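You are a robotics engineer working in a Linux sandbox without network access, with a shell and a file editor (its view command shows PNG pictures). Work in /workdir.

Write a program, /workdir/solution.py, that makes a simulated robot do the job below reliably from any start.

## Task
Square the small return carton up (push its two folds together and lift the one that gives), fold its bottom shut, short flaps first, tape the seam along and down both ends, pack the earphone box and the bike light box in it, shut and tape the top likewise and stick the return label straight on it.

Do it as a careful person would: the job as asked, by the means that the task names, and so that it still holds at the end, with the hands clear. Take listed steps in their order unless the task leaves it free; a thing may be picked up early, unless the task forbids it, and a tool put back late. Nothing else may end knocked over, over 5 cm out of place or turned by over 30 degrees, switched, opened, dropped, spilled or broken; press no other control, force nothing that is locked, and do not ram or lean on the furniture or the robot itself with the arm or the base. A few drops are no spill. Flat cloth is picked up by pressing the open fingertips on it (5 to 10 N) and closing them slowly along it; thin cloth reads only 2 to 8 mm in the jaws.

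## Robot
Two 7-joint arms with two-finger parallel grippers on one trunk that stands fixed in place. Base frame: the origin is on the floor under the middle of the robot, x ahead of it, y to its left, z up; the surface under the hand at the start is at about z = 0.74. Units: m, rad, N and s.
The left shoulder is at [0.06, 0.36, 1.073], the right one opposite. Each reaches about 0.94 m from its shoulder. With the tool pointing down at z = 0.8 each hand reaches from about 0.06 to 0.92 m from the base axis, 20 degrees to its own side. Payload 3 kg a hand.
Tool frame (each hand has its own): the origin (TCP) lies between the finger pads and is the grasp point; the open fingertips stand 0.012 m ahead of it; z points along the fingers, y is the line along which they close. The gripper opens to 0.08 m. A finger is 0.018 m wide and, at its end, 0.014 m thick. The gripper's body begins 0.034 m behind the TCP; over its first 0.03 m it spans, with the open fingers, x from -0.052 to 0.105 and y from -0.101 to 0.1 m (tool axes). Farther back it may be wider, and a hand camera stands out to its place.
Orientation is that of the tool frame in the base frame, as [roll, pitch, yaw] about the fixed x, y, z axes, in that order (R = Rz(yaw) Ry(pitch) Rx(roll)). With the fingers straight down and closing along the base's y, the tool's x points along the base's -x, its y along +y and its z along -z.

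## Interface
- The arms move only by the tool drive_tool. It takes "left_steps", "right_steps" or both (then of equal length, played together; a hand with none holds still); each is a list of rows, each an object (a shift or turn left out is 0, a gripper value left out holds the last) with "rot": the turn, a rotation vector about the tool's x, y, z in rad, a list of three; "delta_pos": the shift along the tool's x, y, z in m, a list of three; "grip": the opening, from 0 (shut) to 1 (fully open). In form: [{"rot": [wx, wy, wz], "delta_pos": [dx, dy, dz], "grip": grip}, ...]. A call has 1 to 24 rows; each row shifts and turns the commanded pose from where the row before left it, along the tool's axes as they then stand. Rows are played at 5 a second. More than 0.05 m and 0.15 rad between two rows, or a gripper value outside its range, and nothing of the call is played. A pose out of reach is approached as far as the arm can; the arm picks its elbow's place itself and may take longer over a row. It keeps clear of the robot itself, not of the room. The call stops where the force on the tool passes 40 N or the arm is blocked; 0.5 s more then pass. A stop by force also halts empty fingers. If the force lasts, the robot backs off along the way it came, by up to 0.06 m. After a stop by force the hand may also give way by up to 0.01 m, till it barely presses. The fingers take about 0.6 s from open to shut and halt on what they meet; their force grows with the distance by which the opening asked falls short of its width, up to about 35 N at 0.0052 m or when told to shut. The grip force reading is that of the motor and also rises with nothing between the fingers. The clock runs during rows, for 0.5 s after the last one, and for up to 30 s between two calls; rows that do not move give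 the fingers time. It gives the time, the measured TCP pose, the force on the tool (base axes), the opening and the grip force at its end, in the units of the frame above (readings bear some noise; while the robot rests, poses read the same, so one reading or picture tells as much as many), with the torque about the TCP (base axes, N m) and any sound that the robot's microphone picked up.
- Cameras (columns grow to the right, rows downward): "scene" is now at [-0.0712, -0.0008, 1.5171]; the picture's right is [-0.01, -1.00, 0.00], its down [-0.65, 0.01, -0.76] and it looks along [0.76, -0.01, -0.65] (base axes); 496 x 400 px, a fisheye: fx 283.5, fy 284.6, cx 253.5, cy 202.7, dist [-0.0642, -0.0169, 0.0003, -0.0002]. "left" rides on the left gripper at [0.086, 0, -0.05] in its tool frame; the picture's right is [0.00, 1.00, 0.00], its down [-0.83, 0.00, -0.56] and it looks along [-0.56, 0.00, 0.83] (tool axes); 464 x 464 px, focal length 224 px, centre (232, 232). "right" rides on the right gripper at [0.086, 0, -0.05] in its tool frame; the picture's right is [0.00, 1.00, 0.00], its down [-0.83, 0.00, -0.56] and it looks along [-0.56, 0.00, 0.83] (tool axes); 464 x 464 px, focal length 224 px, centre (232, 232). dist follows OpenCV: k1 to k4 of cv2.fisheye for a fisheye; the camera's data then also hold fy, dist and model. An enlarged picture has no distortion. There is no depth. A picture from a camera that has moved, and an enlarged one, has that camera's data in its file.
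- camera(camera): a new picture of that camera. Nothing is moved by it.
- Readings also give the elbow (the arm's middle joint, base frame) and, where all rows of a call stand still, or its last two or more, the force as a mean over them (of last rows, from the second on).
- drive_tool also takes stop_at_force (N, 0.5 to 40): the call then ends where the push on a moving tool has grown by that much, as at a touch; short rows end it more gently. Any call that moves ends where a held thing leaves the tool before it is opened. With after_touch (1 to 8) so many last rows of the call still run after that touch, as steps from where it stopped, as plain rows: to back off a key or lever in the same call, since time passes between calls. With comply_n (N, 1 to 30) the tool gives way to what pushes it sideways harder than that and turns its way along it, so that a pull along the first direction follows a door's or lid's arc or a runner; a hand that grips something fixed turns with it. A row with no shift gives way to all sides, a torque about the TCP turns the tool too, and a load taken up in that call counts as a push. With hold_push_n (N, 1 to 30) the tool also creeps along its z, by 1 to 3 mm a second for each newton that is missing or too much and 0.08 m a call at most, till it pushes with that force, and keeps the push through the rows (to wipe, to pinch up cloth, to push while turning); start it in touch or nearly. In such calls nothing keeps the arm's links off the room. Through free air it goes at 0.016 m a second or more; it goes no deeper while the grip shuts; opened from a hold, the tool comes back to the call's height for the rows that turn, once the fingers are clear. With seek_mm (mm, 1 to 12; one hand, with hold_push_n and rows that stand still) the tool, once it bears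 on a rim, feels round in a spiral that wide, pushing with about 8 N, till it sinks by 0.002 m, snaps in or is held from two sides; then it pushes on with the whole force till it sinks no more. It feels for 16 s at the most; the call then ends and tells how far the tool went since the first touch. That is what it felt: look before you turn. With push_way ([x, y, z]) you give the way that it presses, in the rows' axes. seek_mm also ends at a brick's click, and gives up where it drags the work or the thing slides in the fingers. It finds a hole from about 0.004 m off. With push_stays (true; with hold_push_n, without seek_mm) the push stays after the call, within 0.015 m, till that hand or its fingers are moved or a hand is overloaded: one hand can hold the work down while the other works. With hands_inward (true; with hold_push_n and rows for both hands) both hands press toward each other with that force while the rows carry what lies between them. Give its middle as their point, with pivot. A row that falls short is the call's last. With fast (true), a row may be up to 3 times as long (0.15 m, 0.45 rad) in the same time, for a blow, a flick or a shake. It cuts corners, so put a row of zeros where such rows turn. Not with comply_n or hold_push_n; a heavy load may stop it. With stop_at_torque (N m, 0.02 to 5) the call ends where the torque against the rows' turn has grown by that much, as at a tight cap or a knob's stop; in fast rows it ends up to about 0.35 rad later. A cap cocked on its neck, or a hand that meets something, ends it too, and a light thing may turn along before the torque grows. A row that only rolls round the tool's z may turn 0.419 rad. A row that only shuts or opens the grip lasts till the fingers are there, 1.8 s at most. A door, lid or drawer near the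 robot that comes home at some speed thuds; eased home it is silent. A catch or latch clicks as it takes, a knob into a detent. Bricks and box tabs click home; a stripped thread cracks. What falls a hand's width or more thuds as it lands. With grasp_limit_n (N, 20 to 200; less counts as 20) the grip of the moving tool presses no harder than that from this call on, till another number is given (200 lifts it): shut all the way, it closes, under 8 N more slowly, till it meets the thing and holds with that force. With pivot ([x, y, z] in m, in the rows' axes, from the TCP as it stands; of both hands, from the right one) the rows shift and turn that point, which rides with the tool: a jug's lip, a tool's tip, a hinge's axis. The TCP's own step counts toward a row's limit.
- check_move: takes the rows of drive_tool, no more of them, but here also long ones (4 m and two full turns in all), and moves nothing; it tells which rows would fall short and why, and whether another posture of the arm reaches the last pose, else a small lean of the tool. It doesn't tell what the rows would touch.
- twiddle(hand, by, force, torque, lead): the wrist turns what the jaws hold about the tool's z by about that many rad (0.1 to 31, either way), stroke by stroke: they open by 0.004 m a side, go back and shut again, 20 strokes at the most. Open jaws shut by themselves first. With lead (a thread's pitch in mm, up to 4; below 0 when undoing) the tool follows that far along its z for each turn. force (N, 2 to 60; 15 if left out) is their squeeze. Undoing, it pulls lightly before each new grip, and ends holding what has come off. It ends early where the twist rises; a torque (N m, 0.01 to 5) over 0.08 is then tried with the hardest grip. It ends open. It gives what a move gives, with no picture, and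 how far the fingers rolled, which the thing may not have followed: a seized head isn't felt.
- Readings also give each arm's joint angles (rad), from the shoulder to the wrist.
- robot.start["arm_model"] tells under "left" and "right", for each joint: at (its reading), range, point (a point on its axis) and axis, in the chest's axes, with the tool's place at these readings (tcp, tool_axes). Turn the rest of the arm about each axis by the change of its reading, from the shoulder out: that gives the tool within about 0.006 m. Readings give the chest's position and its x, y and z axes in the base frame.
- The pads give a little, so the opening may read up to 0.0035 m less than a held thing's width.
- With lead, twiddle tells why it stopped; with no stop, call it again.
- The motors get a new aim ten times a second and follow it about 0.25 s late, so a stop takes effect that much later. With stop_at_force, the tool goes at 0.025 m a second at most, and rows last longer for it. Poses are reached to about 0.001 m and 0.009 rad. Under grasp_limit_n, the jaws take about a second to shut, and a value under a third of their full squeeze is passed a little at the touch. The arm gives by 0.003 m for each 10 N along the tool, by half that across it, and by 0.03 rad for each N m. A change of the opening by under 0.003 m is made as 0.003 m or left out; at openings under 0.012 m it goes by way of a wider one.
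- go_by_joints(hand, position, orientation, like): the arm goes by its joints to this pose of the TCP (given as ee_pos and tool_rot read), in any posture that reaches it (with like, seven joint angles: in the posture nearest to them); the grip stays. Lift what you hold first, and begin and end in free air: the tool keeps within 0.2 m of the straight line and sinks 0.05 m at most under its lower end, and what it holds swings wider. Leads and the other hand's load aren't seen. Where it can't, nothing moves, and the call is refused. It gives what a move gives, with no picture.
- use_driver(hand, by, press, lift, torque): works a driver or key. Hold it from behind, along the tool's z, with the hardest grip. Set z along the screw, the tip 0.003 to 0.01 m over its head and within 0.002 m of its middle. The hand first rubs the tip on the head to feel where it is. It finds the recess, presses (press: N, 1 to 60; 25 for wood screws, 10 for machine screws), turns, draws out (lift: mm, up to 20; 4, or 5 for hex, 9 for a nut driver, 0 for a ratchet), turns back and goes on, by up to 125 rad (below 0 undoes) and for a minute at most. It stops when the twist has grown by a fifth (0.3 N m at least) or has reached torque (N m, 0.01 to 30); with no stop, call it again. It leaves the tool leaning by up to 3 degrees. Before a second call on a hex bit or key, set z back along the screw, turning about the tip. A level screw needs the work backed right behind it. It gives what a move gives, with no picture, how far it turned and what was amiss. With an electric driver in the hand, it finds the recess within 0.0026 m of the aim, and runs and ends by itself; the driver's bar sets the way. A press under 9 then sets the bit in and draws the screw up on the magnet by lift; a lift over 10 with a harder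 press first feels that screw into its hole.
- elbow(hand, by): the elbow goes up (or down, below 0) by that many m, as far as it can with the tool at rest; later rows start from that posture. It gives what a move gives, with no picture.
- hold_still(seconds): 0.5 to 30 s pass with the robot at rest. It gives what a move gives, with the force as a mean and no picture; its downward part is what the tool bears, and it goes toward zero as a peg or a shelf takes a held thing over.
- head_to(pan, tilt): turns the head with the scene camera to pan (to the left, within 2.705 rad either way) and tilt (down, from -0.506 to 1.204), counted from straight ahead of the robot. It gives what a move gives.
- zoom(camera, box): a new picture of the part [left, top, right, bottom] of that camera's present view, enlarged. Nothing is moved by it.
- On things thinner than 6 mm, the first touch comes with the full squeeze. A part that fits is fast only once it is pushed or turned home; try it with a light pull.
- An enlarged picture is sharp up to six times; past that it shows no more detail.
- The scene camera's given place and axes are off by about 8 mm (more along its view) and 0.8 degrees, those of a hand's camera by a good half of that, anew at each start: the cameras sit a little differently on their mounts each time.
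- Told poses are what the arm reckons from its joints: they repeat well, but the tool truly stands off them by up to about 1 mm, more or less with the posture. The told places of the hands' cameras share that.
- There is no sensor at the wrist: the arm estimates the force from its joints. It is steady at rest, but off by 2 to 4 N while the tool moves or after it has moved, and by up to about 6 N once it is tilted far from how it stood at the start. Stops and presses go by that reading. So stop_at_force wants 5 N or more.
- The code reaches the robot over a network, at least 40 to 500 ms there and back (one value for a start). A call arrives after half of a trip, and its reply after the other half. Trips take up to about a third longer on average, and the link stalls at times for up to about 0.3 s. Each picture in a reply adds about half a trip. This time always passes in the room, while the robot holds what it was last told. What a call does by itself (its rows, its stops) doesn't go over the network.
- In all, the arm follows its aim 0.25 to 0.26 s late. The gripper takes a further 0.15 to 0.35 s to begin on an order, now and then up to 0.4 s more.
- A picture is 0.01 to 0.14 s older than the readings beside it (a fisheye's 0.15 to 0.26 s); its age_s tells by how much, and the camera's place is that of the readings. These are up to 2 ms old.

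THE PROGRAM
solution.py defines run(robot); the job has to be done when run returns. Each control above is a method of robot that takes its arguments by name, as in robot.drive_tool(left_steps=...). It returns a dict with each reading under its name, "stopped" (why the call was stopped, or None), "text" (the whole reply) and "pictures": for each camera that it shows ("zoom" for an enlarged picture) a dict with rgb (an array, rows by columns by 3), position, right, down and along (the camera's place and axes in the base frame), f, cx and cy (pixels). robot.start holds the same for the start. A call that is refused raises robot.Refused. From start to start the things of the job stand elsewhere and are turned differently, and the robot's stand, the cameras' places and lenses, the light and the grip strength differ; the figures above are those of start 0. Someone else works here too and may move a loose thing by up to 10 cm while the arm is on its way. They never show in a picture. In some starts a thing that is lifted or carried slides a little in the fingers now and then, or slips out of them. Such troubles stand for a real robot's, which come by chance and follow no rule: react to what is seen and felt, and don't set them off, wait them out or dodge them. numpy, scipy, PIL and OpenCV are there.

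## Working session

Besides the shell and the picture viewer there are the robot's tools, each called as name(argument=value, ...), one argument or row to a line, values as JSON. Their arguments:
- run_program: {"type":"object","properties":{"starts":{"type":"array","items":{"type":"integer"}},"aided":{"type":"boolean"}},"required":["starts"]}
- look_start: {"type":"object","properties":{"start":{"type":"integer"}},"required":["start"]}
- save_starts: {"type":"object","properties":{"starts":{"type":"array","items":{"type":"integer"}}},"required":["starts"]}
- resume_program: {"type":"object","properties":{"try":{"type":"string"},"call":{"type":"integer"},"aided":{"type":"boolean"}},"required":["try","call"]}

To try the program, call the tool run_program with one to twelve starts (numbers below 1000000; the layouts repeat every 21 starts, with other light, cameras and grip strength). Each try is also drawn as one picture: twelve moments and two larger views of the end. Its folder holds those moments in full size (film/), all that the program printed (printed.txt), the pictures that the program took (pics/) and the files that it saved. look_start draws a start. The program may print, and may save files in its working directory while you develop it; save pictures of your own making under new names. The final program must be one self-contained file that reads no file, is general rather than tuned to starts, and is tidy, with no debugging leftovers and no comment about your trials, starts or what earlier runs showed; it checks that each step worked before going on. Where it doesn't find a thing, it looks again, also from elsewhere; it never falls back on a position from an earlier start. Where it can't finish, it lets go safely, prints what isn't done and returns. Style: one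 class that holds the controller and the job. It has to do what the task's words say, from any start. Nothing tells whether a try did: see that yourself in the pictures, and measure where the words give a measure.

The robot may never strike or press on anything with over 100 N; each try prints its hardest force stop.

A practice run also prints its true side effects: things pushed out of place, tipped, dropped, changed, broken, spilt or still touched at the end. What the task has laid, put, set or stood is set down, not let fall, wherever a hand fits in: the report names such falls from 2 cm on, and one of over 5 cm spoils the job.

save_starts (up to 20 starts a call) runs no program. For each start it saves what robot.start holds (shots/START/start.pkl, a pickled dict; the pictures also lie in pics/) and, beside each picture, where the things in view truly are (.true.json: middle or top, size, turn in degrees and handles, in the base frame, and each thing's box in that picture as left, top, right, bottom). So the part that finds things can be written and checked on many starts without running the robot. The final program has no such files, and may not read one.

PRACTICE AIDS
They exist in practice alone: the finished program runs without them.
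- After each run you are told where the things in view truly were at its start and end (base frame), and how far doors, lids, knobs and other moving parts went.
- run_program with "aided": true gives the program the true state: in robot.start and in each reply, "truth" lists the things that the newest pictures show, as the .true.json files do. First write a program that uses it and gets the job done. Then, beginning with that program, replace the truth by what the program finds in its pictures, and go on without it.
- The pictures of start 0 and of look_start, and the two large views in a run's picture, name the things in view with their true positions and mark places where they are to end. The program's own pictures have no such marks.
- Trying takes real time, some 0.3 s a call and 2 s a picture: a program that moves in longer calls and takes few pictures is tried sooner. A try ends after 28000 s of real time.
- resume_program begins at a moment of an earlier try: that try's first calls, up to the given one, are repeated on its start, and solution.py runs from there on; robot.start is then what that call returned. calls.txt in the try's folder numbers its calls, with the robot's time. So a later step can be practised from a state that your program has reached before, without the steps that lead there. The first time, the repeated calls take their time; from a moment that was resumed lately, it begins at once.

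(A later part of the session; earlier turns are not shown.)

run_program(
  starts=[3],
  aided=true,
)

```text
start 3: the program ran to its end; ended at 17 s after 15 calls; force stops 0; side effects: none; picture: runs/003_start3/film.png
truly, at the start (base frame, m): earphone box middle [0.612, 0.407, 0.757], turned 27.0 degrees; small return carton inside top [0.653, 0.105, 0.818], turned -90.0 degrees; bike light box middle [0.892, 0.083, 0.76], turned -93.0 degrees; return label middle [0.738, -0.425, 0.815], turned -90.0 degrees; red tape gun middle [0.719, -0.262, 0.769], turned 0.0 degrees; small return carton back bottom flap middle [0.609, -0.045, 0.751], turned to 0.0 degrees (shut 90.0, open 0.0); small return carton back wall middle [0.695, -0.045, 0.751], turned to 178.0 degrees (shut 90.0, open 0.0); small return carton left bottom flap middle [0.613, 0.14, 0.748], turned to 0.0 degrees (shut 90.0, open 0.0); small return carton back top flap middle [0.781, -0.045, 0.751], turned to 0.0 degrees (shut 90.0, open 0.0); small return carton front bottom flap middle [0.609, 0.105, 0.742], turned to 0.0 degrees (shut 90.0, open 0.0); label feeder middle [0.771, -0.425, 0.777], turned -90.0 degrees; small return carton left wall middle [0.695, 0.14, 0.748], turned to 2.0 degrees (shut 90.0, open 0.0); small return carton left top flap middle [0.777, 0.14, 0.748], turned to 0.0 degrees (shut 90.0, open 0.0); small return carton front top flap middle [0.781, 0.105, 0.742], turned to 0.0 degrees (shut 90.0, open 0.0)
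truly, at the end (base frame, m): earphone box middle [0.612, 0.407, 0.757], turned 27.0 degrees; small return carton inside top [0.653, 0.105, 0.818], turned -90.0 degrees; bike light box middle [0.892, 0.083, 0.76], turned -93.0 degrees; return label middle [0.738, -0.425, 0.815], turned -90.0 degrees; label feeder middle [0.771, -0.425, 0.777], turned -90.0 degrees; red tape gun middle [0.719, -0.262, 0.769], turned 0.0 degrees; small return carton right wall middle [0.695, -0.08, 0.744], turned to 2.0 degrees (shut 90.0, open 0.0); small return carton right top flap middle [0.777, -0.08, 0.744], turned to -0.0 degrees (shut 90.0, open 0.0); small return carton back wall middle [0.695, -0.045, 0.751], turned to 178.0 degrees (shut 90.0, open 0.0); small return carton back bottom flap middle [0.609, -0.045, 0.751], turned to 0.0 degrees (shut 90.0, open 0.0); small return carton back top flap middle [0.781, -0.045, 0.751], turned to 0.0 degrees (shut 90.0, open 0.0)
truly, parts that move: small return carton back bottom flap turns from 90 (shut) to 0 (open) degrees: 0 at the start, 0 to 0 on the way, 0 at the end; small return carton back wall turns from 90 (shut) to 0 (open) degrees: 178 at the start, 178 to 178 on the way, 178 at the end; small return carton left bottom flap turns from 90 (shut) to 0 (open) degrees: 0 at the start, 0 to 0 on the way, 0 at the end; small return carton back top flap turns from 90 (shut) to 0 (open) degrees: 0 at the start, 0 to 0 on the way, 0 at the end; small return carton front bottom flap turns from 90 (shut) to 0 (open) degrees: 0 at the start, 0 to 0 on the way, 0 at the end; small return carton left wall turns from 90 (shut) to 0 (open) degrees: 2 at the start, 2 to 2 on the way, 2 at the end; small return carton left top flap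 turns from 90 (shut) to 0 (open) degrees: 0 at the start, 0 to 0 on the way, 0 at the end; small return carton front top flap turns from 90 (shut) to 0 (open) degrees: 0 at the start, 0 to 0 on the way, 0 at the end
 axes: [[1.0, 0.0, 0.0], [0.0, 1.0, 0.0], [0.0, 0.0, 1.0]]
head pan, tilt: [0.002, 0.648]
dict_keys(['stopped', 'text', 'clock', 'left_ee_pos', 'left_tool_rot', 'left_ft_force', 'left_torque', 'left_grip_width', 'left_finger_force', 'left_joint angles', 'left_elbow', 'right_ee_pos', 'right_tool_rot', 'right_ft_force', 'right_torque', 'right_grip_width', 'right_finger_force', 'right_joint angles', 'right_elbow', "right joints allow a turn about the tool's z of", 'chest position', 'chest axes', 'head pan, tilt', 'truth', 'pictures'])
dict_keys([])
[{'name': 'earphone box', 'centre': [0.612, 0.407, 0.757], 'size': [0.054, 0.088, 0.034], 'yaw': 27.0, 'tilt': 0, 'foot_top_z': [0.74, 0.774]}, {'name': 'small return carton inside', 'top': [0.653, 0.105, 0.818], 'size': [0.208, 0.138], 'yaw': -90.0}, {'name': 'bike light box', 'centre': [0.892, 0.083, 0.76], 'size': [0.046, 0.115, 0.04], 'yaw': -93.0, 'tilt': 0, 'foot_top_z': [0.74, 0.78]}, {'name': 'return label', 'centre': [0.738, -0.425, 0.815], 'size': [0.066, 0.1, 0.0], 'yaw': -90.0, 'tilt': 0, 'foot_top_z': [0.814, 0.816]}, {'name': 'label feeder', 'centre': [0.771, -0.425, 0.777], 'size': [0.12, 0.118, 0.075], 'yaw': -90.0, 'tilt': 0, 'foot_top_z': [0.74, 0.815]}, {'name': 'red tape gun', 'centre': [0.719, -0.262, 0.769], 'size': [0.307, 0.125, 0.058], 'yaw': 0.0, 'tilt': 0, 'foot_top_z': [0.74, 0.798], 'handles': [[0.625, -0.279, 0.769]]}, {'name': 'small return carton right wall', 'centre': [0.695, -0.08, 0.744], 'moves': 'turns', 'axis': [-1.0, 0.0, 0.0], 'pivot': [0.695, -0.005, 0.743], 'now': 2.0, 'shut_open':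 [90.0, 0.0]}, {'name': 'small return carton right top flap', 'centre': [0.777, -0.08, 0.744], 'handles': [[0.807, -0.08, 0.744]], 'moves': 'turns', 'axis': [0.0, -1.0, 0.03], 'pivot': [0.739, -0.08, 0.744], 'now': -0.0, 'shut_open': [90.0, 0.0]}, {'name': 'small return carton back wall', 'centre': [0.695, -0.045, 0.751], 'moves': 'turns', 'axis': [-1.0, 0.0, 0.0], 'pivot': [0.695, -0.155, 0.749], 'now': 178.0, 'shut_open': [90.0, 0.0]}, {'name': 'small return carton back bottom flap', 'centre': [0.609, -0.045, 0.751], 'handles': [[0.579, -0.081, 0.751]], 'moves': 'turns', 'axis': [0.0, -1.0, 0.0], 'pivot': [0.647, -0.045, 0.751], 'now': 0.0, 'shut_open': [90.0, 0.0]}, {'name': 'small return carton back top flap', 'centre': [0.781, -0.045, 0.751], 'handles': [[0.811, -0.045, 0.751]], 'moves': 'turns', 'axis': [0.0, 1.0, 0.0], 'pivot': [0.743, -0.045, 0.751], 'now': 0.0, 'shut_open': [90.0, 0.0]}]
```

```bash
cd /workdir && ls -R runs/003_start3 | head -50; cat runs/003_start3/calls.txt | cut -c1-200; head -c 3500 runs/003_start3/printed.txt
```

```text
runs/003_start3:
board.png
board2.png
board3.png
calls.txt
film
film.png
gun.png
gun2.png
lab.png
lab2.png
pics
printed.txt
scene.png
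solution.py

runs/003_start3/film:
00_0s.png
01_0s.png
02_5s.png
03_5s.png
04_5s.png
05_5s.png
06_12s.png
07_12s.png
08_12s.png
09_12s.png
10_17s.png
11_17s.png

runs/003_start3/pics:
000_left.json
000_left.png
000_right.json
000_right.png
000_scene.json
000_scene.png
004_scene.json
004_scene.png
005_zoom.json
005_zoom.png
007_right.json
007_right.png
008_zoom.json
008_zoom.png
011_right.json
011_right.png
012_zoom.json
012_zoom.png
014_right.json
1 2.0 s go_by_joints
2 3.8 s go_by_joints
3 4.9 s head_to
4 5.0 s camera
5 5.3 s zoom
6 8.7 s go_by_joints
7 8.8 s camera
8 9.1 s zoom
9 11.8 s go_by_joints
10 11.9 s camera
11 12.2 s zoom
12 14.3 s go_by_joints
13 14.4 s camera
14 14.8 s zoom
15 16.6 s drive_tool
clock: 2.0
left_ee_pos: [0.4498, 0.4505, 1.0997]
left_tool_rot: [3.14, 0.002, 3.14]
left_ft_force: [0.2, 0.5, -0.4]
left_torque: [0.07, 0.01, 0.04]
left_grip_width: 0.08
left_finger_force: 0.0
left_joint angles: [-0.063, -0.482, -0.148, 2.477, -0.077, 1.141, -0.166]
left_elbow: [-0.0151, 0.367, 1.391]
right_ee_pos: [0.597, -0.1879, 1.0186]
right_tool_rot: [3.141, 0.0, 3.14]
right_ft_force: [0.5, -1.1, 1.9]
right_torque: [0.13, 0.06, 0.18]
right_grip_width: 0.08
right_finger_force: 0.1
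right_joint angles: [0.213, 0.103, 0.099, 2.08, -0.012, 0.958, 0.321]
right_elbow: [0.1699, -0.3281, 1.379]
chest position: [0.0001, -0.0002, 1.0731]
chest axes: [[1.0, 0.0, 0.0], [0.0, 1.0, 0.0], [0.0, 0.0, 1.0]]
head pan, tilt: [0.031, 0.67]
clock: 3.8
left_ee_pos: [0.4501, 0.4494, 1.0993]
left_tool_rot: [3.14, 0.002, 3.138]
left_ft_force: [-0.2, 1.1, -0.8]
left_torque: [-0.01, -0.01, -0.02]
left_grip_width: 0.08
left_finger_force: 0.0
left_joint angles: [-0.063, -0.482, -0.147, 2.477, -0.075, 1.14, -0.164]
left_elbow: [-0.014, 0.3671, 1.391]
right_ee_pos: [0.4491, -0.45, 1.1]
right_tool_rot: [3.141, 0.001, -3.138]
right_ft_force: [-0.4, 2.0, 0.0]
right_torque: [-0.13, 0.05, 0.07]
right_grip_width: 0.08
right_finger_force: 0.1
right_joint angles: [-0.271, -0.48, 0.04, 2.478, 0.019, 1.14, -0.248]
right_elbow: [-0.009, -0.337, 1.391]
chest position: [-0.0001, -0.0002, 1.0731]
chest axes: [[1.0, -0.0002, 0.0001], [0.0002, 1.0, 0.0], [-0.0001, 0.0, 1.0]]
head pan, tilt: [0.031, 0.67]
dict_keys(['stopped', 'text', 'clock', 'left_ee_pos', 'left_tool_rot', 'left_ft_force', 'left_torque', 'left_grip_width', 'left_finger_force', 'left_joint angles', 'left_elbow', 'right_ee_pos', 'right_tool_rot', 'right_ft_force', 'right_torque', 'right_grip_width', 'right_finger_force', 'right_joint angles', 'right_elbow', 'chest position', 'chest axes', 'head pan, tilt', 'truth', 'pictures'])
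clock: 4.9
left_ee_pos: [0.45, 0.4497, 1.0993]
left_tool_rot: [3.14, 0.002, 3.14]
left_ft_force: [-0.1, 1.4, -0.8]
left_torque: [-0.02, -0.01, -0.03]
left_grip_width: 0.08
left_finger_force: 0.0
left_joint angles: [-0.063, -0.482, -0.147, 2.478, -0.075, 1.14, -0.164]
left_elbow: [-0.0149, 0.3671, 1.3908]
right_ee_pos: [0.4494, -0.45, 1.1]
right_tool_rot: [-3.138, 0.0, -3.138]
right_ft_force: [-0.6, 1.9, 0.2]
right_torque: [-0.11, 0.02, 0.05]
right_grip_width: 0.08
right_finger_force: 0.1
right_joint angles: [-0.271, -0.476, 0.04, 2.477, 0.017, 1.141, -0.246]
right_elbow: [-0.0081, -0.3379, 1.3921]
chest position: [0.0001, -0.0002, 1.0731]
chest axes: [[1.0, 0.0, 0.0], [0.0, 1.0, 0.0], [0.0, 0.0, 1.0]]
head pan, tilt: [0.002, 0.648]
{'position': array([-6.8800e-02,  1.0000e-04,  1.5223e+00]), 'right': array([ 0.0014, -1.    ,  0.    ]), 'down': array([-0.6034, -0.0009, -0.7974]), 'along': array([ 0.7974,  0.0012, -0.6034]), 'f': 1243.4, 'cx': 60.9, 'cy': 427.0, 'age_s': 0.185, 'rgb': (496, 496, 3)}
4.39 times; it has an f, cx and cy of its own
clock: 8.7
left_ee_pos: [0.45, 0.45, 1.0993]
left_tool_rot: [3.14, 0.002, 3.14]
left_ft_force: [-0.8, 1.4, -0.8]
left_torque: [-0.13, -0.09, -0.01]
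left_grip_width: 0.08
left_finger_force: 0.1
left_joint angles: [-0.063, -0.482, -0.147, 2.478, -0.077, 1.14, -0.164]
left_elbow: [-0.0149, 0.3671, 1.3908]
right_ee_pos: [0.8, -0.1012, 0.9996]
right_tool_rot: [3.141, 0.7, 3.138]
right_ft_force: [-1.1, -0.2, 1.4]
right_torque: [0.39, -0.27, 0.22]
right_grip_width: 0.08
right_finger_force: 0.0
right_joint angles: [0.567, 0.592, -0.278, 1.676, -0.386, 0.253, 
```

View /workdir/runs/003_start3/board.png

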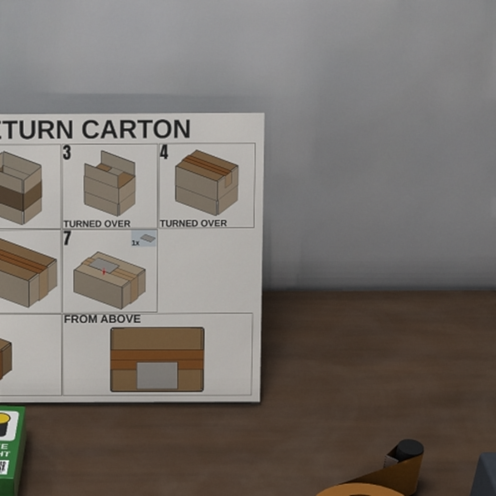

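View /workdir/runs/003_start3/board2.png

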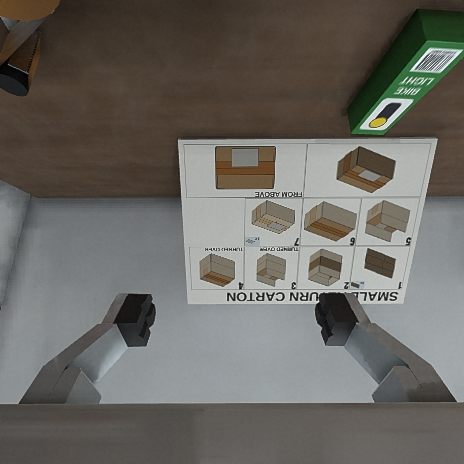

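View /workdir/runs/003_start3/film.png

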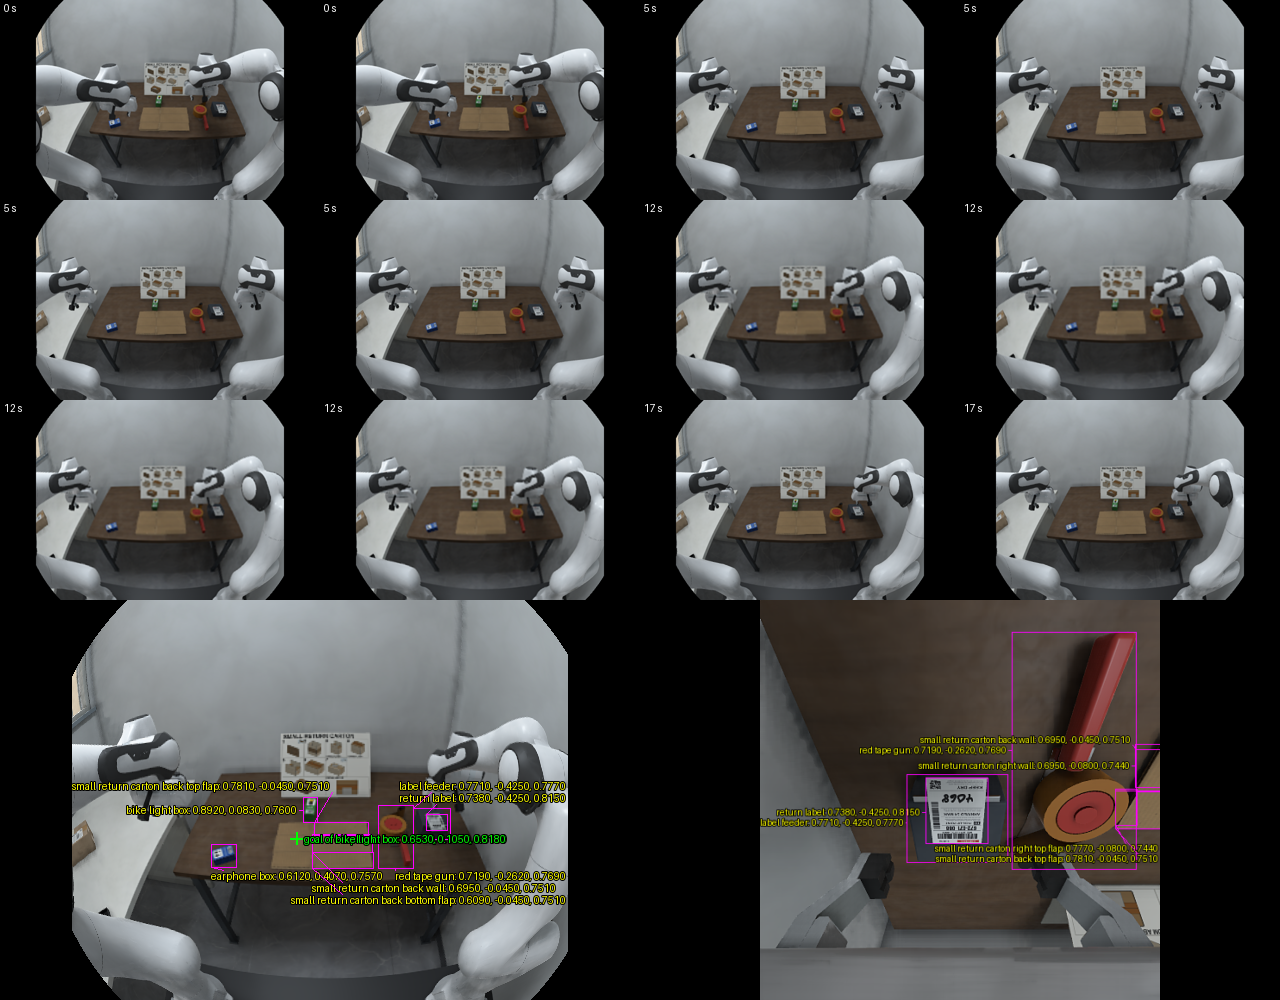

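```bash
cd /workdir && cat > mont.py <<'EOF'
import sys
from PIL import Image
out=sys.argv[1]; cols=int(sys.argv[2]); fs=sys.argv[3:]
ims=[Image.open(f).convert('RGB') for f in fs]
w=max(i.width for i in ims); h=max(i.height for i in ims)
rows=(len(ims)+cols-1)//cols
W=Image.new('RGB',(w*cols,h*rows))
for k,i in enumerate(ims): W.paste(i,(k%cols*w,k//cols*h))
W.save(out)
EOF
cd runs/003_start3; python3 ../../mont.py ../../tmp/m.png 2 gun.png gun2.png lab.png lab2.png; python3 -c "
from PIL import Image; print(Image.open('film/00_0s.png').size, Image.open('film.png').size)"
```

```text
(640, 400) (1280, 1000)
```

View /workdir/tmp/m.png

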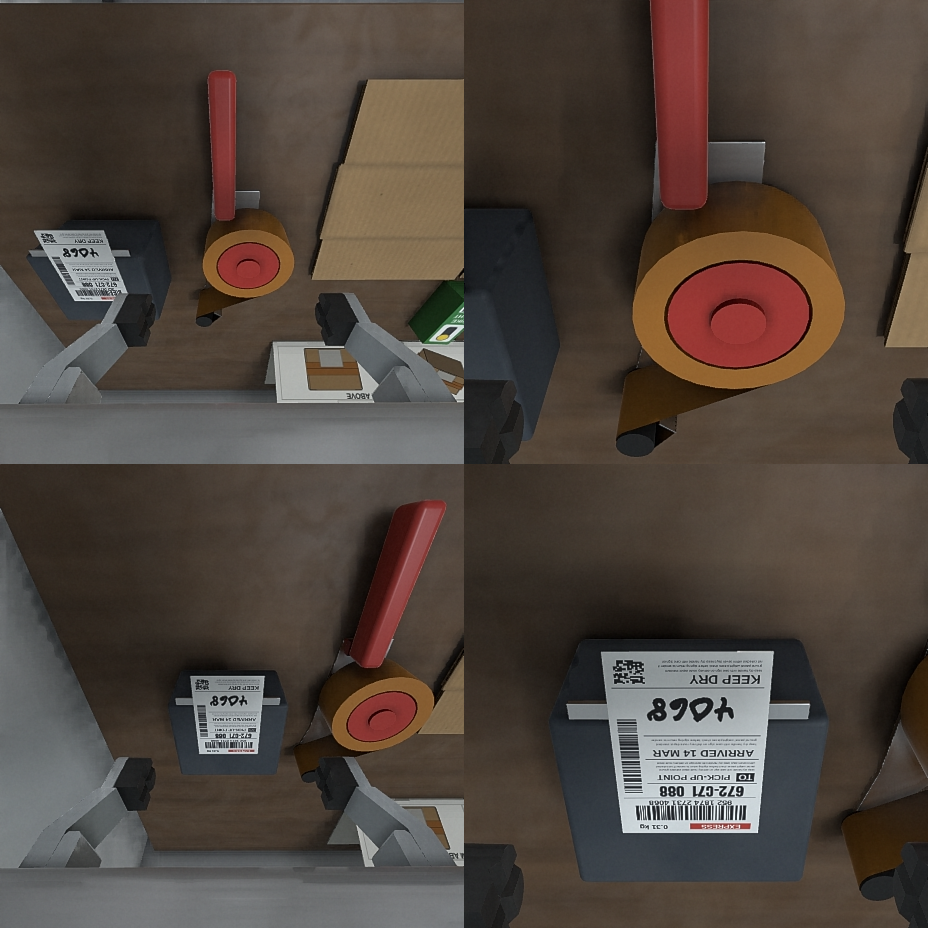

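```bash
cd /workdir && cat > solution.py <<'EOF'
import numpy as np
from scipy.spatial.transform import Rotation as Rot
from PIL import Image
def run(robot):
    st=robot.start
    def sv(n,p): Image.fromarray(p['rgb']).save(n+'.png')
    def go(h,p,R):
        try:
            r=robot.go_by_joints(hand=h,position=list(map(float,p)),orientation=list(map(float,Rot.from_matrix(R).as_euler('xyz'))))
            print(r['stopped'], r[h+'_ee_pos'], r[h+'_joint angles']); return r
        except robot.Refused as e: print('refused',e)
    D=np.diag([-1.,1,-1])
    def look(h,name,target,dist,az,el,zoom=None,pt=None):
        # camera looks along direction with azimuth az, elevation el (down positive)
        R=Rot.from_euler('z',az,degrees=True).as_matrix()@Rot.from_euler('y',-(56-el),degrees=True).as_matrix()@D
        al=R@np.array([-0.562,0,0.827])
        c=np.array(target)-dist*al
        p=c-R@np.array([0.086,0,-0.05])
        print(name,p)
        r=go(h,p,R)
        r=robot.camera(camera=h); sv(name,r['pictures'][h]); pic=r['pictures'][h]
        for k,(pt,s) in enumerate(zoom or []):
            d=np.array(pt)-pic['position']; z=d@pic['along']; u=pic['cx']+pic['f']*(d@pic['right'])/z; v=pic['cy']+pic['f']*(d@pic['down'])/z
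            r=robot.zoom(camera=h,box=[int(u-s),int(v-s),int(u+s),int(v+s)]); sv(name+'_z%d'%k,r['pictures']['zoom'])
    r=go('left',[0.45,0.45,1.1],D)
    r=go('right',[0.45,-0.45,1.1],D)
    r=robot.head_to(pan=0,tilt=0.65)
    r=robot.zoom(camera='scene',box=[200,130,300,230]); sv('board',r['pictures']['zoom'])
    look('right','b',[1.03,0.03,0.90],0.33,10,20,[([1.03,0.12,0.93],60),([1.03,-0.06,0.93],60),([1.03,0.12,0.8],60),([1.03,-0.06,0.8],60)])
    look('right','g0',[0.82,-0.28,0.77],0.22,0,90,[([0.83,-0.28,0.77],70)])
    look('right','g1',[0.82,-0.28,0.77],0.22,80,45,[([0.83,-0.28,0.77],70)])
    look('right','g2',[0.82,-0.28,0.77],0.22,-70,45,[([0.83,-0.28,0.77],70)])
    look('right','g3',[0.72,-0.28,0.77],0.25,-70,35,[([0.70,-0.28,0.77],90)])
    look('right','l1',[0.72,-0.425,0.81],0.25,-20,10,[([0.72,-0.425,0.8],70)])
EOF
```

```text
(no output)
```

run_program(
  starts=[3],
)

```text
start 3: the program crashed; ended at 10 s after 13 calls; force stops 0; side effects: none; picture: runs/004_start3/film.png
truly, at the start (base frame, m): earphone box middle [0.612, 0.407, 0.757], turned 27.0 degrees; small return carton inside top [0.653, 0.105, 0.818], turned -90.0 degrees; bike light box middle [0.892, 0.083, 0.76], turned -93.0 degrees; return label middle [0.738, -0.425, 0.815], turned -90.0 degrees; red tape gun middle [0.719, -0.262, 0.769], turned 0.0 degrees; small return carton back bottom flap middle [0.609, -0.045, 0.751], turned to 0.0 degrees (shut 90.0, open 0.0); small return carton back wall middle [0.695, -0.045, 0.751], turned to 178.0 degrees (shut 90.0, open 0.0); small return carton left bottom flap middle [0.613, 0.14, 0.748], turned to 0.0 degrees (shut 90.0, open 0.0); small return carton back top flap middle [0.781, -0.045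, 0.751], turned to 0.0 degrees (shut 90.0, open 0.0); small return carton front bottom flap middle [0.609, 0.105, 0.742], turned to 0.0 degrees (shut 90.0, open 0.0); label feeder middle [0.771, -0.425, 0.777], turned -90.0 degrees; small return carton left wall middle [0.695, 0.14, 0.748], turned to 2.0 degrees (shut 90.0, open 0.0); small return carton left top flap middle [0.777, 0.14, 0.748], turned to 0.0 degrees (shut 90.0, open 0.0); small return carton front top flap middle [0.781, 0.105, 0.742], turned to 0.0 degrees (shut 90.0, open 0.0)
truly, at the end (base frame, m): earphone box middle [0.612, 0.407, 0.757], turned 27.0 degrees; small return carton inside top [0.653, 0.105, 0.818], turned -90.0 degrees; bike light box middle [0.892, 0.083, 0.76], turned -93.0 degrees; small return carton back top flap middle [0.781, -0.045, 0.751], turned to 0.0 degrees (shut 90.0, open 0.0); small return carton back wall middle [0.695, -0.045, 0.751], turned to 178.0 degrees (shut 90.0, open 0.0); small return carton front top flap middle [0.781, 0.105, 0.742], turned to 0.0 degrees (shut 90.0, open 0.0); small return carton left top flap middle [0.777, 0.14, 0.748], turned to 0.0 degrees (shut 90.0, open 0.0); small return carton left wall middle [0.695, 0.14, 0.748], turned to 2.0 degrees (shut 90.0, open 0.0); carton leaflet middle [1.099, 0.02, 0.873], turned -90.0 degrees; small return carton back bottom flap middle [0.609, -0.045, 0.751], turned to 0.0 degrees (shut 90.0, open 0.0); red tape gun middle [0.719, -0.262, 0.769], turned 0.0 degrees; small return carton front bottom flap middle [0.609, 0.105, 0.742], turned to 0.0 degrees (shut 90.0, open 0.0); small return carton left bottom flap middle [0.613, 0.14, 0.748], turned to 0.0 degrees (shut 90.0, open 0.0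)
truly, parts that move: small return carton back bottom flap turns from 90 (shut) to 0 (open) degrees: 0 at the start, 0 to 0 on the way, 0 at the end; small return carton back wall turns from 90 (shut) to 0 (open) degrees: 178 at the start, 178 to 178 on the way, 178 at the end; small return carton left bottom flap turns from 90 (shut) to 0 (open) degrees: 0 at the start, 0 to 0 on the way, 0 at the end; small return carton back top flap turns from 90 (shut) to 0 (open) degrees: 0 at the start, 0 to 0 on the way, 0 at the end; small return carton front bottom flap turns from 90 (shut) to 0 (open) degrees: 0 at the start, 0 to 0 on the way, 0 at the end; small return carton left wall turns from 90 (shut) to 0 (open) degrees: 2 at the start, 2 to 2 on the way, 2 at the end; small return carton left top flap turns from 90 (shut) to 0 (open) degrees: 0 at the start, 0 to 0 on the way, 0 at the end; small return carton front top flap turns from 90 (shut) to 0 (open) degrees: 0 at the start, 0 to 0 on the way, 0 at the end
None [0.4498, 0.4505, 1.0997] [-0.063, -0.482, -0.148, 2.477, -0.077, 1.141, -0.166]
None [0.4491, -0.45, 1.1] [-0.271, -0.48, 0.04, 2.478, 0.019, 1.14, -0.248]
b [ 0.82172494 -0.00672451  1.02187686]
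None [0.822, -0.0067, 1.0217] [0.49, 0.737, -0.065, 1.326, -0.267, 0.487, 0.483]
g0 [ 0.86257494 -0.28        0.90043124]
refused it found no way there; nothing moved
Traceback (most recent call last):
  File "solution.py", line 30, in run
    look('right','g0',[0.82,-0.28,0.77],0.22,0,90,[([0.83,-0.28,0.77],70)])
    ~~~~^^^^^^^^^^^^^^^^^^^^^^^^^^^^^^^^^^^^^^^^^^^^^^^^^^^^^^^^^^^^^^^^^^^
  File "solution.py", line 24, in look
    r=robot.zoom(camera=h,box=[int(u-s),int(v-s),int(u+s),int(v+s)]); sv(name+'_z%d'%k,r['pictures']['zoom'])
Refused: -277 is not a number from 0 to 464
```

```bash
cd /workdir/runs/004_start3; python3 -c "
from PIL import Image
for k in range(4): Image.open(f'b_z{k}.png').rotate(180).save(f'r{k}.png')
Image.open('b.png').rotate(180).save('r4.png')
"; python3 ../../mont.py ../../tmp/m.png 3 r0.png r1.png board.png r2.png r3.png r4.png
```

```text
(no output)
```

View /workdir/tmp/m.png

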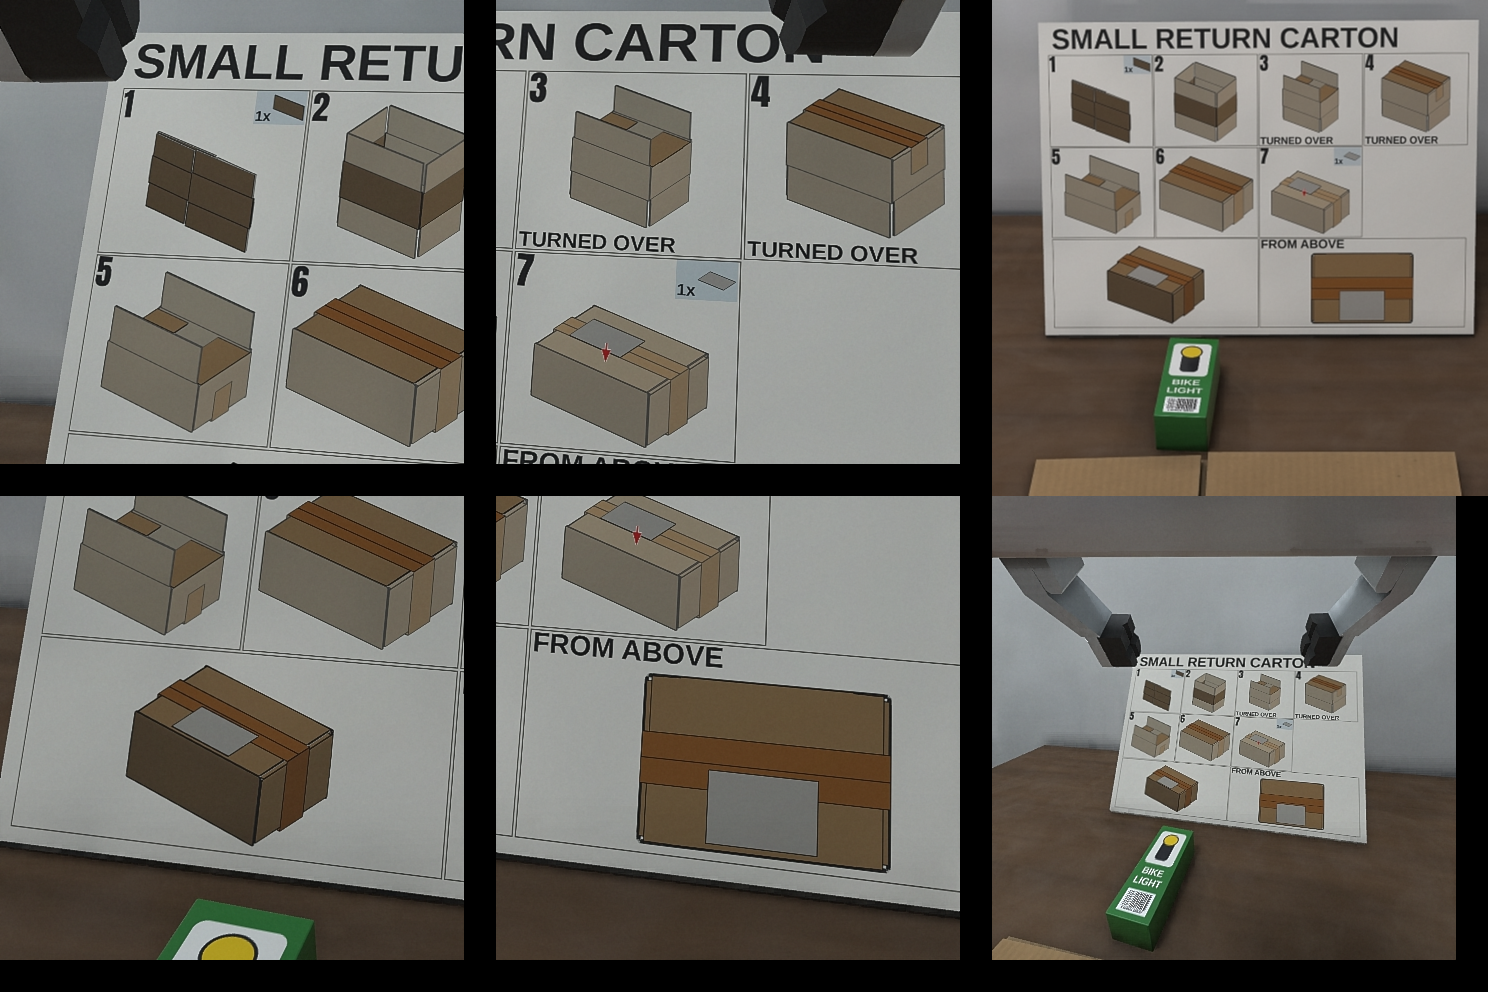

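```bash
cd /workdir
cat > base.py <<'EOF'
import numpy as np
import cv2
from scipy.spatial.transform import Rotation as Rot
from PIL import Image

DOWN = np.diag([-1.0, 1.0, -1.0])
HANDS = ('left', 'right')
def V(*a): return np.array(a, float)
def Rx(d): return Rot.from_euler('x', d, degrees=True).as_matrix()
def Ry(d): return Rot.from_euler('y', d, degrees=True).as_matrix()
def Rz(d): return Rot.from_euler('z', d, degrees=True).as_matrix()
def unit(v): v = np.asarray(v, float); return v / np.linalg.norm(v)
def frame(z, y):
    z = unit(z); y = unit(np.asarray(y, float) - z * np.dot(y, z))
    return np.column_stack([np.cross(y, z), y, z])
np.set_printoptions(precision=4, suppress=True, linewidth=160)

class Base:
    def __init__(self, robot):
        self.robot = robot
        self.r = robot.start
        self.n = 0
        self.truth = {}
        self.note(robot.start)
    def note(self, r):
        self.r = r
        for t in r.get('truth') or []:
            self.truth[t['name'].replace('small return carton ', '').replace('small return ', '')] = dict(t, clock=r.get('clock'))
        return r
    def pos(self, h): return np.array(self.r[h + '_ee_pos'], float)
    def rot(self, h): return Rot.from_euler('xyz', self.r[h + '_tool_rot']).as_matrix()
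    def force(self, h): return np.array(self.r[h + '_ft_force'], float)
    def q(self, h): return np.array(self.r[h + '_joint angles'], float)
    def width(self, h): return self.r[h + '_grip_width']
    def st(self, tag=''):
        print(f"[{self.r['clock']:.1f}] {tag} stop={self.r.get('stopped')}")
        for h in HANDS:
            print('   ', h[0], self.pos(h), np.degrees(self.r[h + '_tool_rot']).round(1), 'F', self.force(h), 'T', self.r[h + '_torque'], 'w', self.width(h), self.r[h + '_finger_force'], 'q', self.q(h).round(2))
        extra = [l for l in self.r['text'].split('\n') if not l.startswith(('clock', 'left_', 'right_', 'chest', 'head', 'left joints', 'right joints'))]
        if extra: print('    TEXT', extra)
    def jump(self, h, p, R, like=None):
        kw = {} if like is None else {'like': [float(v) for v in like]}
        return self.note(self.robot.go_by_joints(hand=h, position=[float(v) for v in p], orientation=[float(v) for v in Rot.from_matrix(R).as_euler('xyz')], **kw))
    def rows(self, paths, step=0.03, turn=0.12):
        n = max(len(w) for w in paths.values())
        cur = {h: (self.pos(h), self.rot(h)) for h in paths}
        out = {h: [] for h in paths}
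        for k in range(n):
            tg = {}
            m = 1
            for h, w in paths.items():
                e = w[min(k, len(w) - 1)]
                p = cur[h][0] if e[0] is None else np.asarray(e[0], float)
                R = cur[h][1] if len(e) < 2 or e[1] is None else e[1]
                g = e[2] if len(e) > 2 else None
                rv = Rot.from_matrix(cur[h][1].T @ R).as_rotvec()
                tg[h] = (p, R, g, rv)
                m = max(m, int(np.ceil(np.linalg.norm(p - cur[h][0]) / step - 1e-6)), int(np.ceil(np.linalg.norm(rv) / turn - 1e-6)))
            for h, (p, R, g, rv) in tg.items():
                Rc = cur[h][1]
                for i in range(m):
                    row = {'delta_pos': [float(v) for v in Rc.T @ (p - cur[h][0]) / m], 'rot': [float(v) for v in rv / m]}
                    if g is not None: row['grip'] = float(np.clip(g / 0.08, 0, 1))
                    out[h].append(row)
                    Rc = Rc @ Rot.from_rotvec(rv / m).as_matrix()
                cur[h] = (p, R)
        return out
    def move(self, left=None, right=None, step=0.03, turn=0.12, rest=0, **kw):
        paths = {h: (w if isinstance(w, list) else [w]) for h, w in (('left', left), ('right', right)) if w is not None}
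        out = self.rows(paths, step, turn)
        for h in out: out[h] += [{'delta_pos': [0, 0, 0]}] * rest
        n = len(next(iter(out.values())))
        k = -(-n // 24); size = -(-n // k)
        for i in range(0, n, size):
            r = self.note(self.robot.drive_tool(**{h + '_steps': w[i:i + size] for h, w in out.items()}, **kw))
            if r['stopped']: break
        return r
    def go(self, h, p=None, R=None, g=None, **kw): return self.move(**{h: (p, R, g)}, **kw)
    def grip(self, h, g, **kw): return self.note(self.robot.drive_tool(**{h + '_steps': [{'grip': float(g / 0.08)}]}, **kw))
    def wait(self, s): return self.note(self.robot.hold_still(seconds=s))
    def save(self, name, pic):
        self.n += 1
        Image.fromarray(pic['rgb']).save(f'v{self.n:02d}_{name}.png')
    def snap(self, cam, name=None):
        pic = self.note(self.robot.camera(camera=cam))['pictures'][cam]
        if name: self.save(name, pic)
        self.pics = getattr(self, 'pics', {}); self.pics[cam] = pic
        return pic
    def project(self, pic, P):
        d = np.asarray(P, float) - pic['position']
        x, y, z = d @ pic['right'], d @ pic['down'], d @ pic['along']
        if pic.get('model') == 'fisheye':
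            r = np.hypot(x, y); th = np.arctan2(r, z); k = pic['dist']
            s = th * (1 + k[0] * th**2 + k[1] * th**4 + k[2] * th**6 + k[3] * th**8) / np.maximum(r, 1e-9)
            return np.stack([pic['cx'] + pic['f'] * x * s, pic['cy'] + pic['fy'] * y * s], -1)
        return np.stack([pic['cx'] + pic['f'] * x / z, pic['cy'] + pic['f'] * y / z], -1)
    def zoom(self, cam, uv, s, name=None):
        W, H = (496, 400) if cam == 'scene' else (464, 464)
        u = int(np.clip(uv[0], s, W - s)); v = int(np.clip(uv[1], s, H - s))
        pic = self.note(self.robot.zoom(camera=cam, box=[u - s, v - s, u + s, v + s]))['pictures']['zoom']
        if name: self.save(name, pic)
        return pic
    def handcam(self, h):
        R = self.rot(h)
        return dict(position=self.pos(h) + R @ V(0.086, 0, -0.05), right=R @ V(0, 1, 0), down=R @ V(-0.827, 0, -0.562), along=R @ V(-0.562, 0, 0.827), f=224, cx=232, cy=232)
    def peek(self, h, P, s, name):
        return self.zoom(h, self.project(self.handcam(h), P), s, name)
    def look_pose(self, target, dist, az, el, roll=0):
        R = Rz(az) @ Ry(-(56 - el)) @ DOWN
        al = R @ V(-0.562, 0, 0.827)
        R = Rot.from_rotvec(al * np.radians(roll)).as_matrix() @ R
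        return np.array(target) - dist * al - R @ V(0.086, 0, -0.05), R
EOF
cat > mk.sh <<'EOF'
#!/bin/bash
cd /workdir; cat base.py ${1:-exp.py} > solution.py
EOF
chmod +x mk.sh
cat > exp.py <<'EOF'
def run(robot):
    b=Base(robot)
    b.move(left=(V(0.45,0.35,1.05),DOWN), right=(V(0.5,-0.3,1.05),DOWN),step=0.045); b.st()
    def look(h,name,t,d,az,el,zs,roll=0):
        p,R=b.look_pose(t,d,az,el,roll)
        print(name,p)
        b.go(h,V(*b.pos(h)[:2],1.0)); b.go(h,V(p[0],p[1],1.0),R,step=0.045); b.go(h,p,R); b.st(name)
        for P,s in zs: b.peek(h,P,s,name)
    look('right','g0',[0.80,-0.28,0.77],0.25,0,65,[([0.85,-0.28,0.77],50)])
    look('right','g2',[0.84,-0.28,0.77],0.22,70,50,[([0.84,-0.28,0.77],70)])
    look('right','g3',[0.80,-0.28,0.77],0.22,110,75,[([0.84,-0.28,0.77],70)])
    look('right','l1',[0.72,-0.425,0.81],0.28,-20,10,[([0.72,-0.425,0.8],60)])
    b.go('right',V(0.45,-0.45,1.05),DOWN)
    look('left','g4',[0.8,-0.28,0.77],0.3,-75,25,[([0.83,-0.28,0.77],50),([0.68,-0.28,0.77],70)])
EOF
./mk.sh
```

```text
(no output)
```

run_program(
  starts=[3],
)

```text
start 3: the program crashed; ended at 6 s after 5 calls; force stops 0; side effects: none; picture: runs/005_start3/film.png
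truly, at the start (base frame, m): earphone box middle [0.612, 0.407, 0.757], turned 27.0 degrees; small return carton inside top [0.653, 0.105, 0.818], turned -90.0 degrees; bike light box middle [0.892, 0.083, 0.76], turned -93.0 degrees; return label middle [0.738, -0.425, 0.815], turned -90.0 degrees; red tape gun middle [0.719, -0.262, 0.769], turned 0.0 degrees; small return carton back bottom flap middle [0.609, -0.045, 0.751], turned to 0.0 degrees (shut 90.0, open 0.0); small return carton back wall middle [0.695, -0.045, 0.751], turned to 178.0 degrees (shut 90.0, open 0.0); small return carton left bottom flap middle [0.613, 0.14, 0.748], turned to 0.0 degrees (shut 90.0, open 0.0); small return carton back top flap middle [0.781, -0.045, 0.751], turned to 0.0 degrees (shut 90.0, open 0.0); small return carton front bottom flap middle [0.609, 0.105, 0.742], turned to 0.0 degrees (shut 90.0, open 0.0); label feeder middle [0.771, -0.425, 0.777], turned -90.0 degrees; small return carton left wall middle [0.695, 0.14, 0.748], turned to 2.0 degrees (shut 90.0, open 0.0); small return carton left top flap middle [0.777, 0.14, 0.748], turned to 0.0 degrees (shut 90.0, open 0.0); small return carton front top flap middle [0.781, 0.105, 0.742], turned to 0.0 degrees (shut 90.0, open 0.0)
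truly, at the end (base frame, m): earphone box middle [0.612, 0.407, 0.757], turned 27.0 degrees; small return carton inside top [0.653, 0.105, 0.818], turned -90.0 degrees; bike light box middle [0.892, 0.083, 0.76], turned -93.0 degrees; return label middle [0.738, -0.425, 0.815], turned -90.0 degrees; red tape gun middle [0.719, -0.262, 0.769], turned 0.0 degrees; label feeder middle [0.771, -0.425, 0.777], turned -90.0 degrees; small return carton right top flap middle [0.777, -0.08, 0.744], turned to -0.0 degrees (shut 90.0, open 0.0); small return carton right wall middle [0.695, -0.08, 0.744], turned to 2.0 degrees (shut 90.0, open 0.0); small return carton back top flap middle [0.781, -0.045, 0.751], turned to 0.0 degrees (shut 90.0, open 0.0); small return carton back wall middle [0.695, -0.045, 0.751], turned to 178.0 degrees (shut 90.0, open 0.0); small return carton right bottom flap middle [0.613, -0.08, 0.744], turned to -0.0 degrees (shut 90.0, open 0.0); small return carton back bottom flap middle [0.609, -0.045, 0.751], turned to 0.0 degrees (shut 90.0, open 0.0); small return carton left bottom flap middle [0.613, 0.14, 0.748], turned to 0.0 degrees (shut 90.0, open 0.0); small return carton front bottom flap middle [0.609, 0.105, 0.742], turned to 0.0 degrees (shut 90.0, open 0.0); small return carton left wall middle [0.695, 0.14, 0.748], turned to 2.0 degrees (shut 90.0, open 0.0)
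truly, parts that move: small return carton back bottom flap turns from 90 (shut) to 0 (open) degrees: 0 at the start, 0 to 0 on the way, 0 at the end; small return carton back wall turns from 90 (shut) to 0 (open) degrees: 178 at the start, 178 to 178 on the way, 178 at the end; small return carton left bottom flap turns from 90 (shut) to 0 (open) degrees: 0 at the start, 0 to 0 on the way, 0 at the end; small return carton back top flap turns from 90 (shut) to 0 (open) degrees: 0 at the start, 0 to 0 on the way, 0 at the end; small return carton front bottom flap turns from 90 (shut) to 0 (open) degrees: 0 at the start, 0 to 0 on the way, 0 at the end; small return carton left wall turns from 90 (shut) to 0 (open) degrees: 2 at the start, 2 to 2 on the way, 2 at the end; small return carton left top flap turns from 90 (shut) to 0 (open) degrees: 0 at the start, 0 to 0 on the way, 0 at the end; small return carton front top flap turns from 90 (shut) to 0 (open) degrees: 0 at the start, 0 to 0 on the way, 0 at the end
[1.4]  stop=None
    l [0.4503 0.35   1.05  ] [-179.9    0.   179.9] F [0.  0.7 0. ] T [0.03, 0.0, 0.01] w 0.08 0.0 q [ 0.04 -0.46 -0.01  2.6  -0.    1.    0.03]
    r [ 0.5    -0.2999  1.0499] [179.8   0.1 179.9] F [1.3 1.2 0.4] T [-0.06, 0.05, 0.09] w 0.08 0.1 q [ 0.13 -0.29  0.01  2.44  0.    0.99  0.13]
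g0 [ 0.7707 -0.28    0.9333]
[5.6] g0 stop=None
    l [0.45   0.3498 1.0502] [-180.    0. -180.] F [ 0.4  0.5 -0.1] T [0.03, -0.05, -0.02] w 0.08 0.0 q [ 0.03 -0.46 -0.01  2.6  -0.    1.    0.03]
    r [ 0.771  -0.2804  0.9336] [180.  -9. 180.] F [2.  2.4 1.3] T [-0.1, 0.33, -0.13] w 0.08 0.0 q [0.1  0.77 0.   1.25 0.01 1.28 0.1 ]
g2 [ 0.8225 -0.3281  0.8973]
Traceback (most recent call last):
  File "solution.py", line 122, in run
    look('right','g2',[0.84,-0.28,0.77],0.22,70,50,[([0.84,-0.28,0.77],70)])
    ~~~~^^^^^^^^^^^^^^^^^^^^^^^^^^^^^^^^^^^^^^^^^^^^^^^^^^^^^^^^^^^^^^^^^^^^
  File "solution.py", line 119, in look
    b.go(h,V(*b.pos(h)[:2],1.0)); b.go(h,V(p[0],p[1],1.0),R,step=0.045); b.go(h,p,R); b.st(name)
              ~~~~~^^^
  File "solution.py", line 30, in pos
    def pos(self, h): return np.array(self.r[h + '_ee_pos'], float)
                                      ~~~~~~^^^^^^^^^^^^^^^
KeyError: 'right_ee_pos'
```

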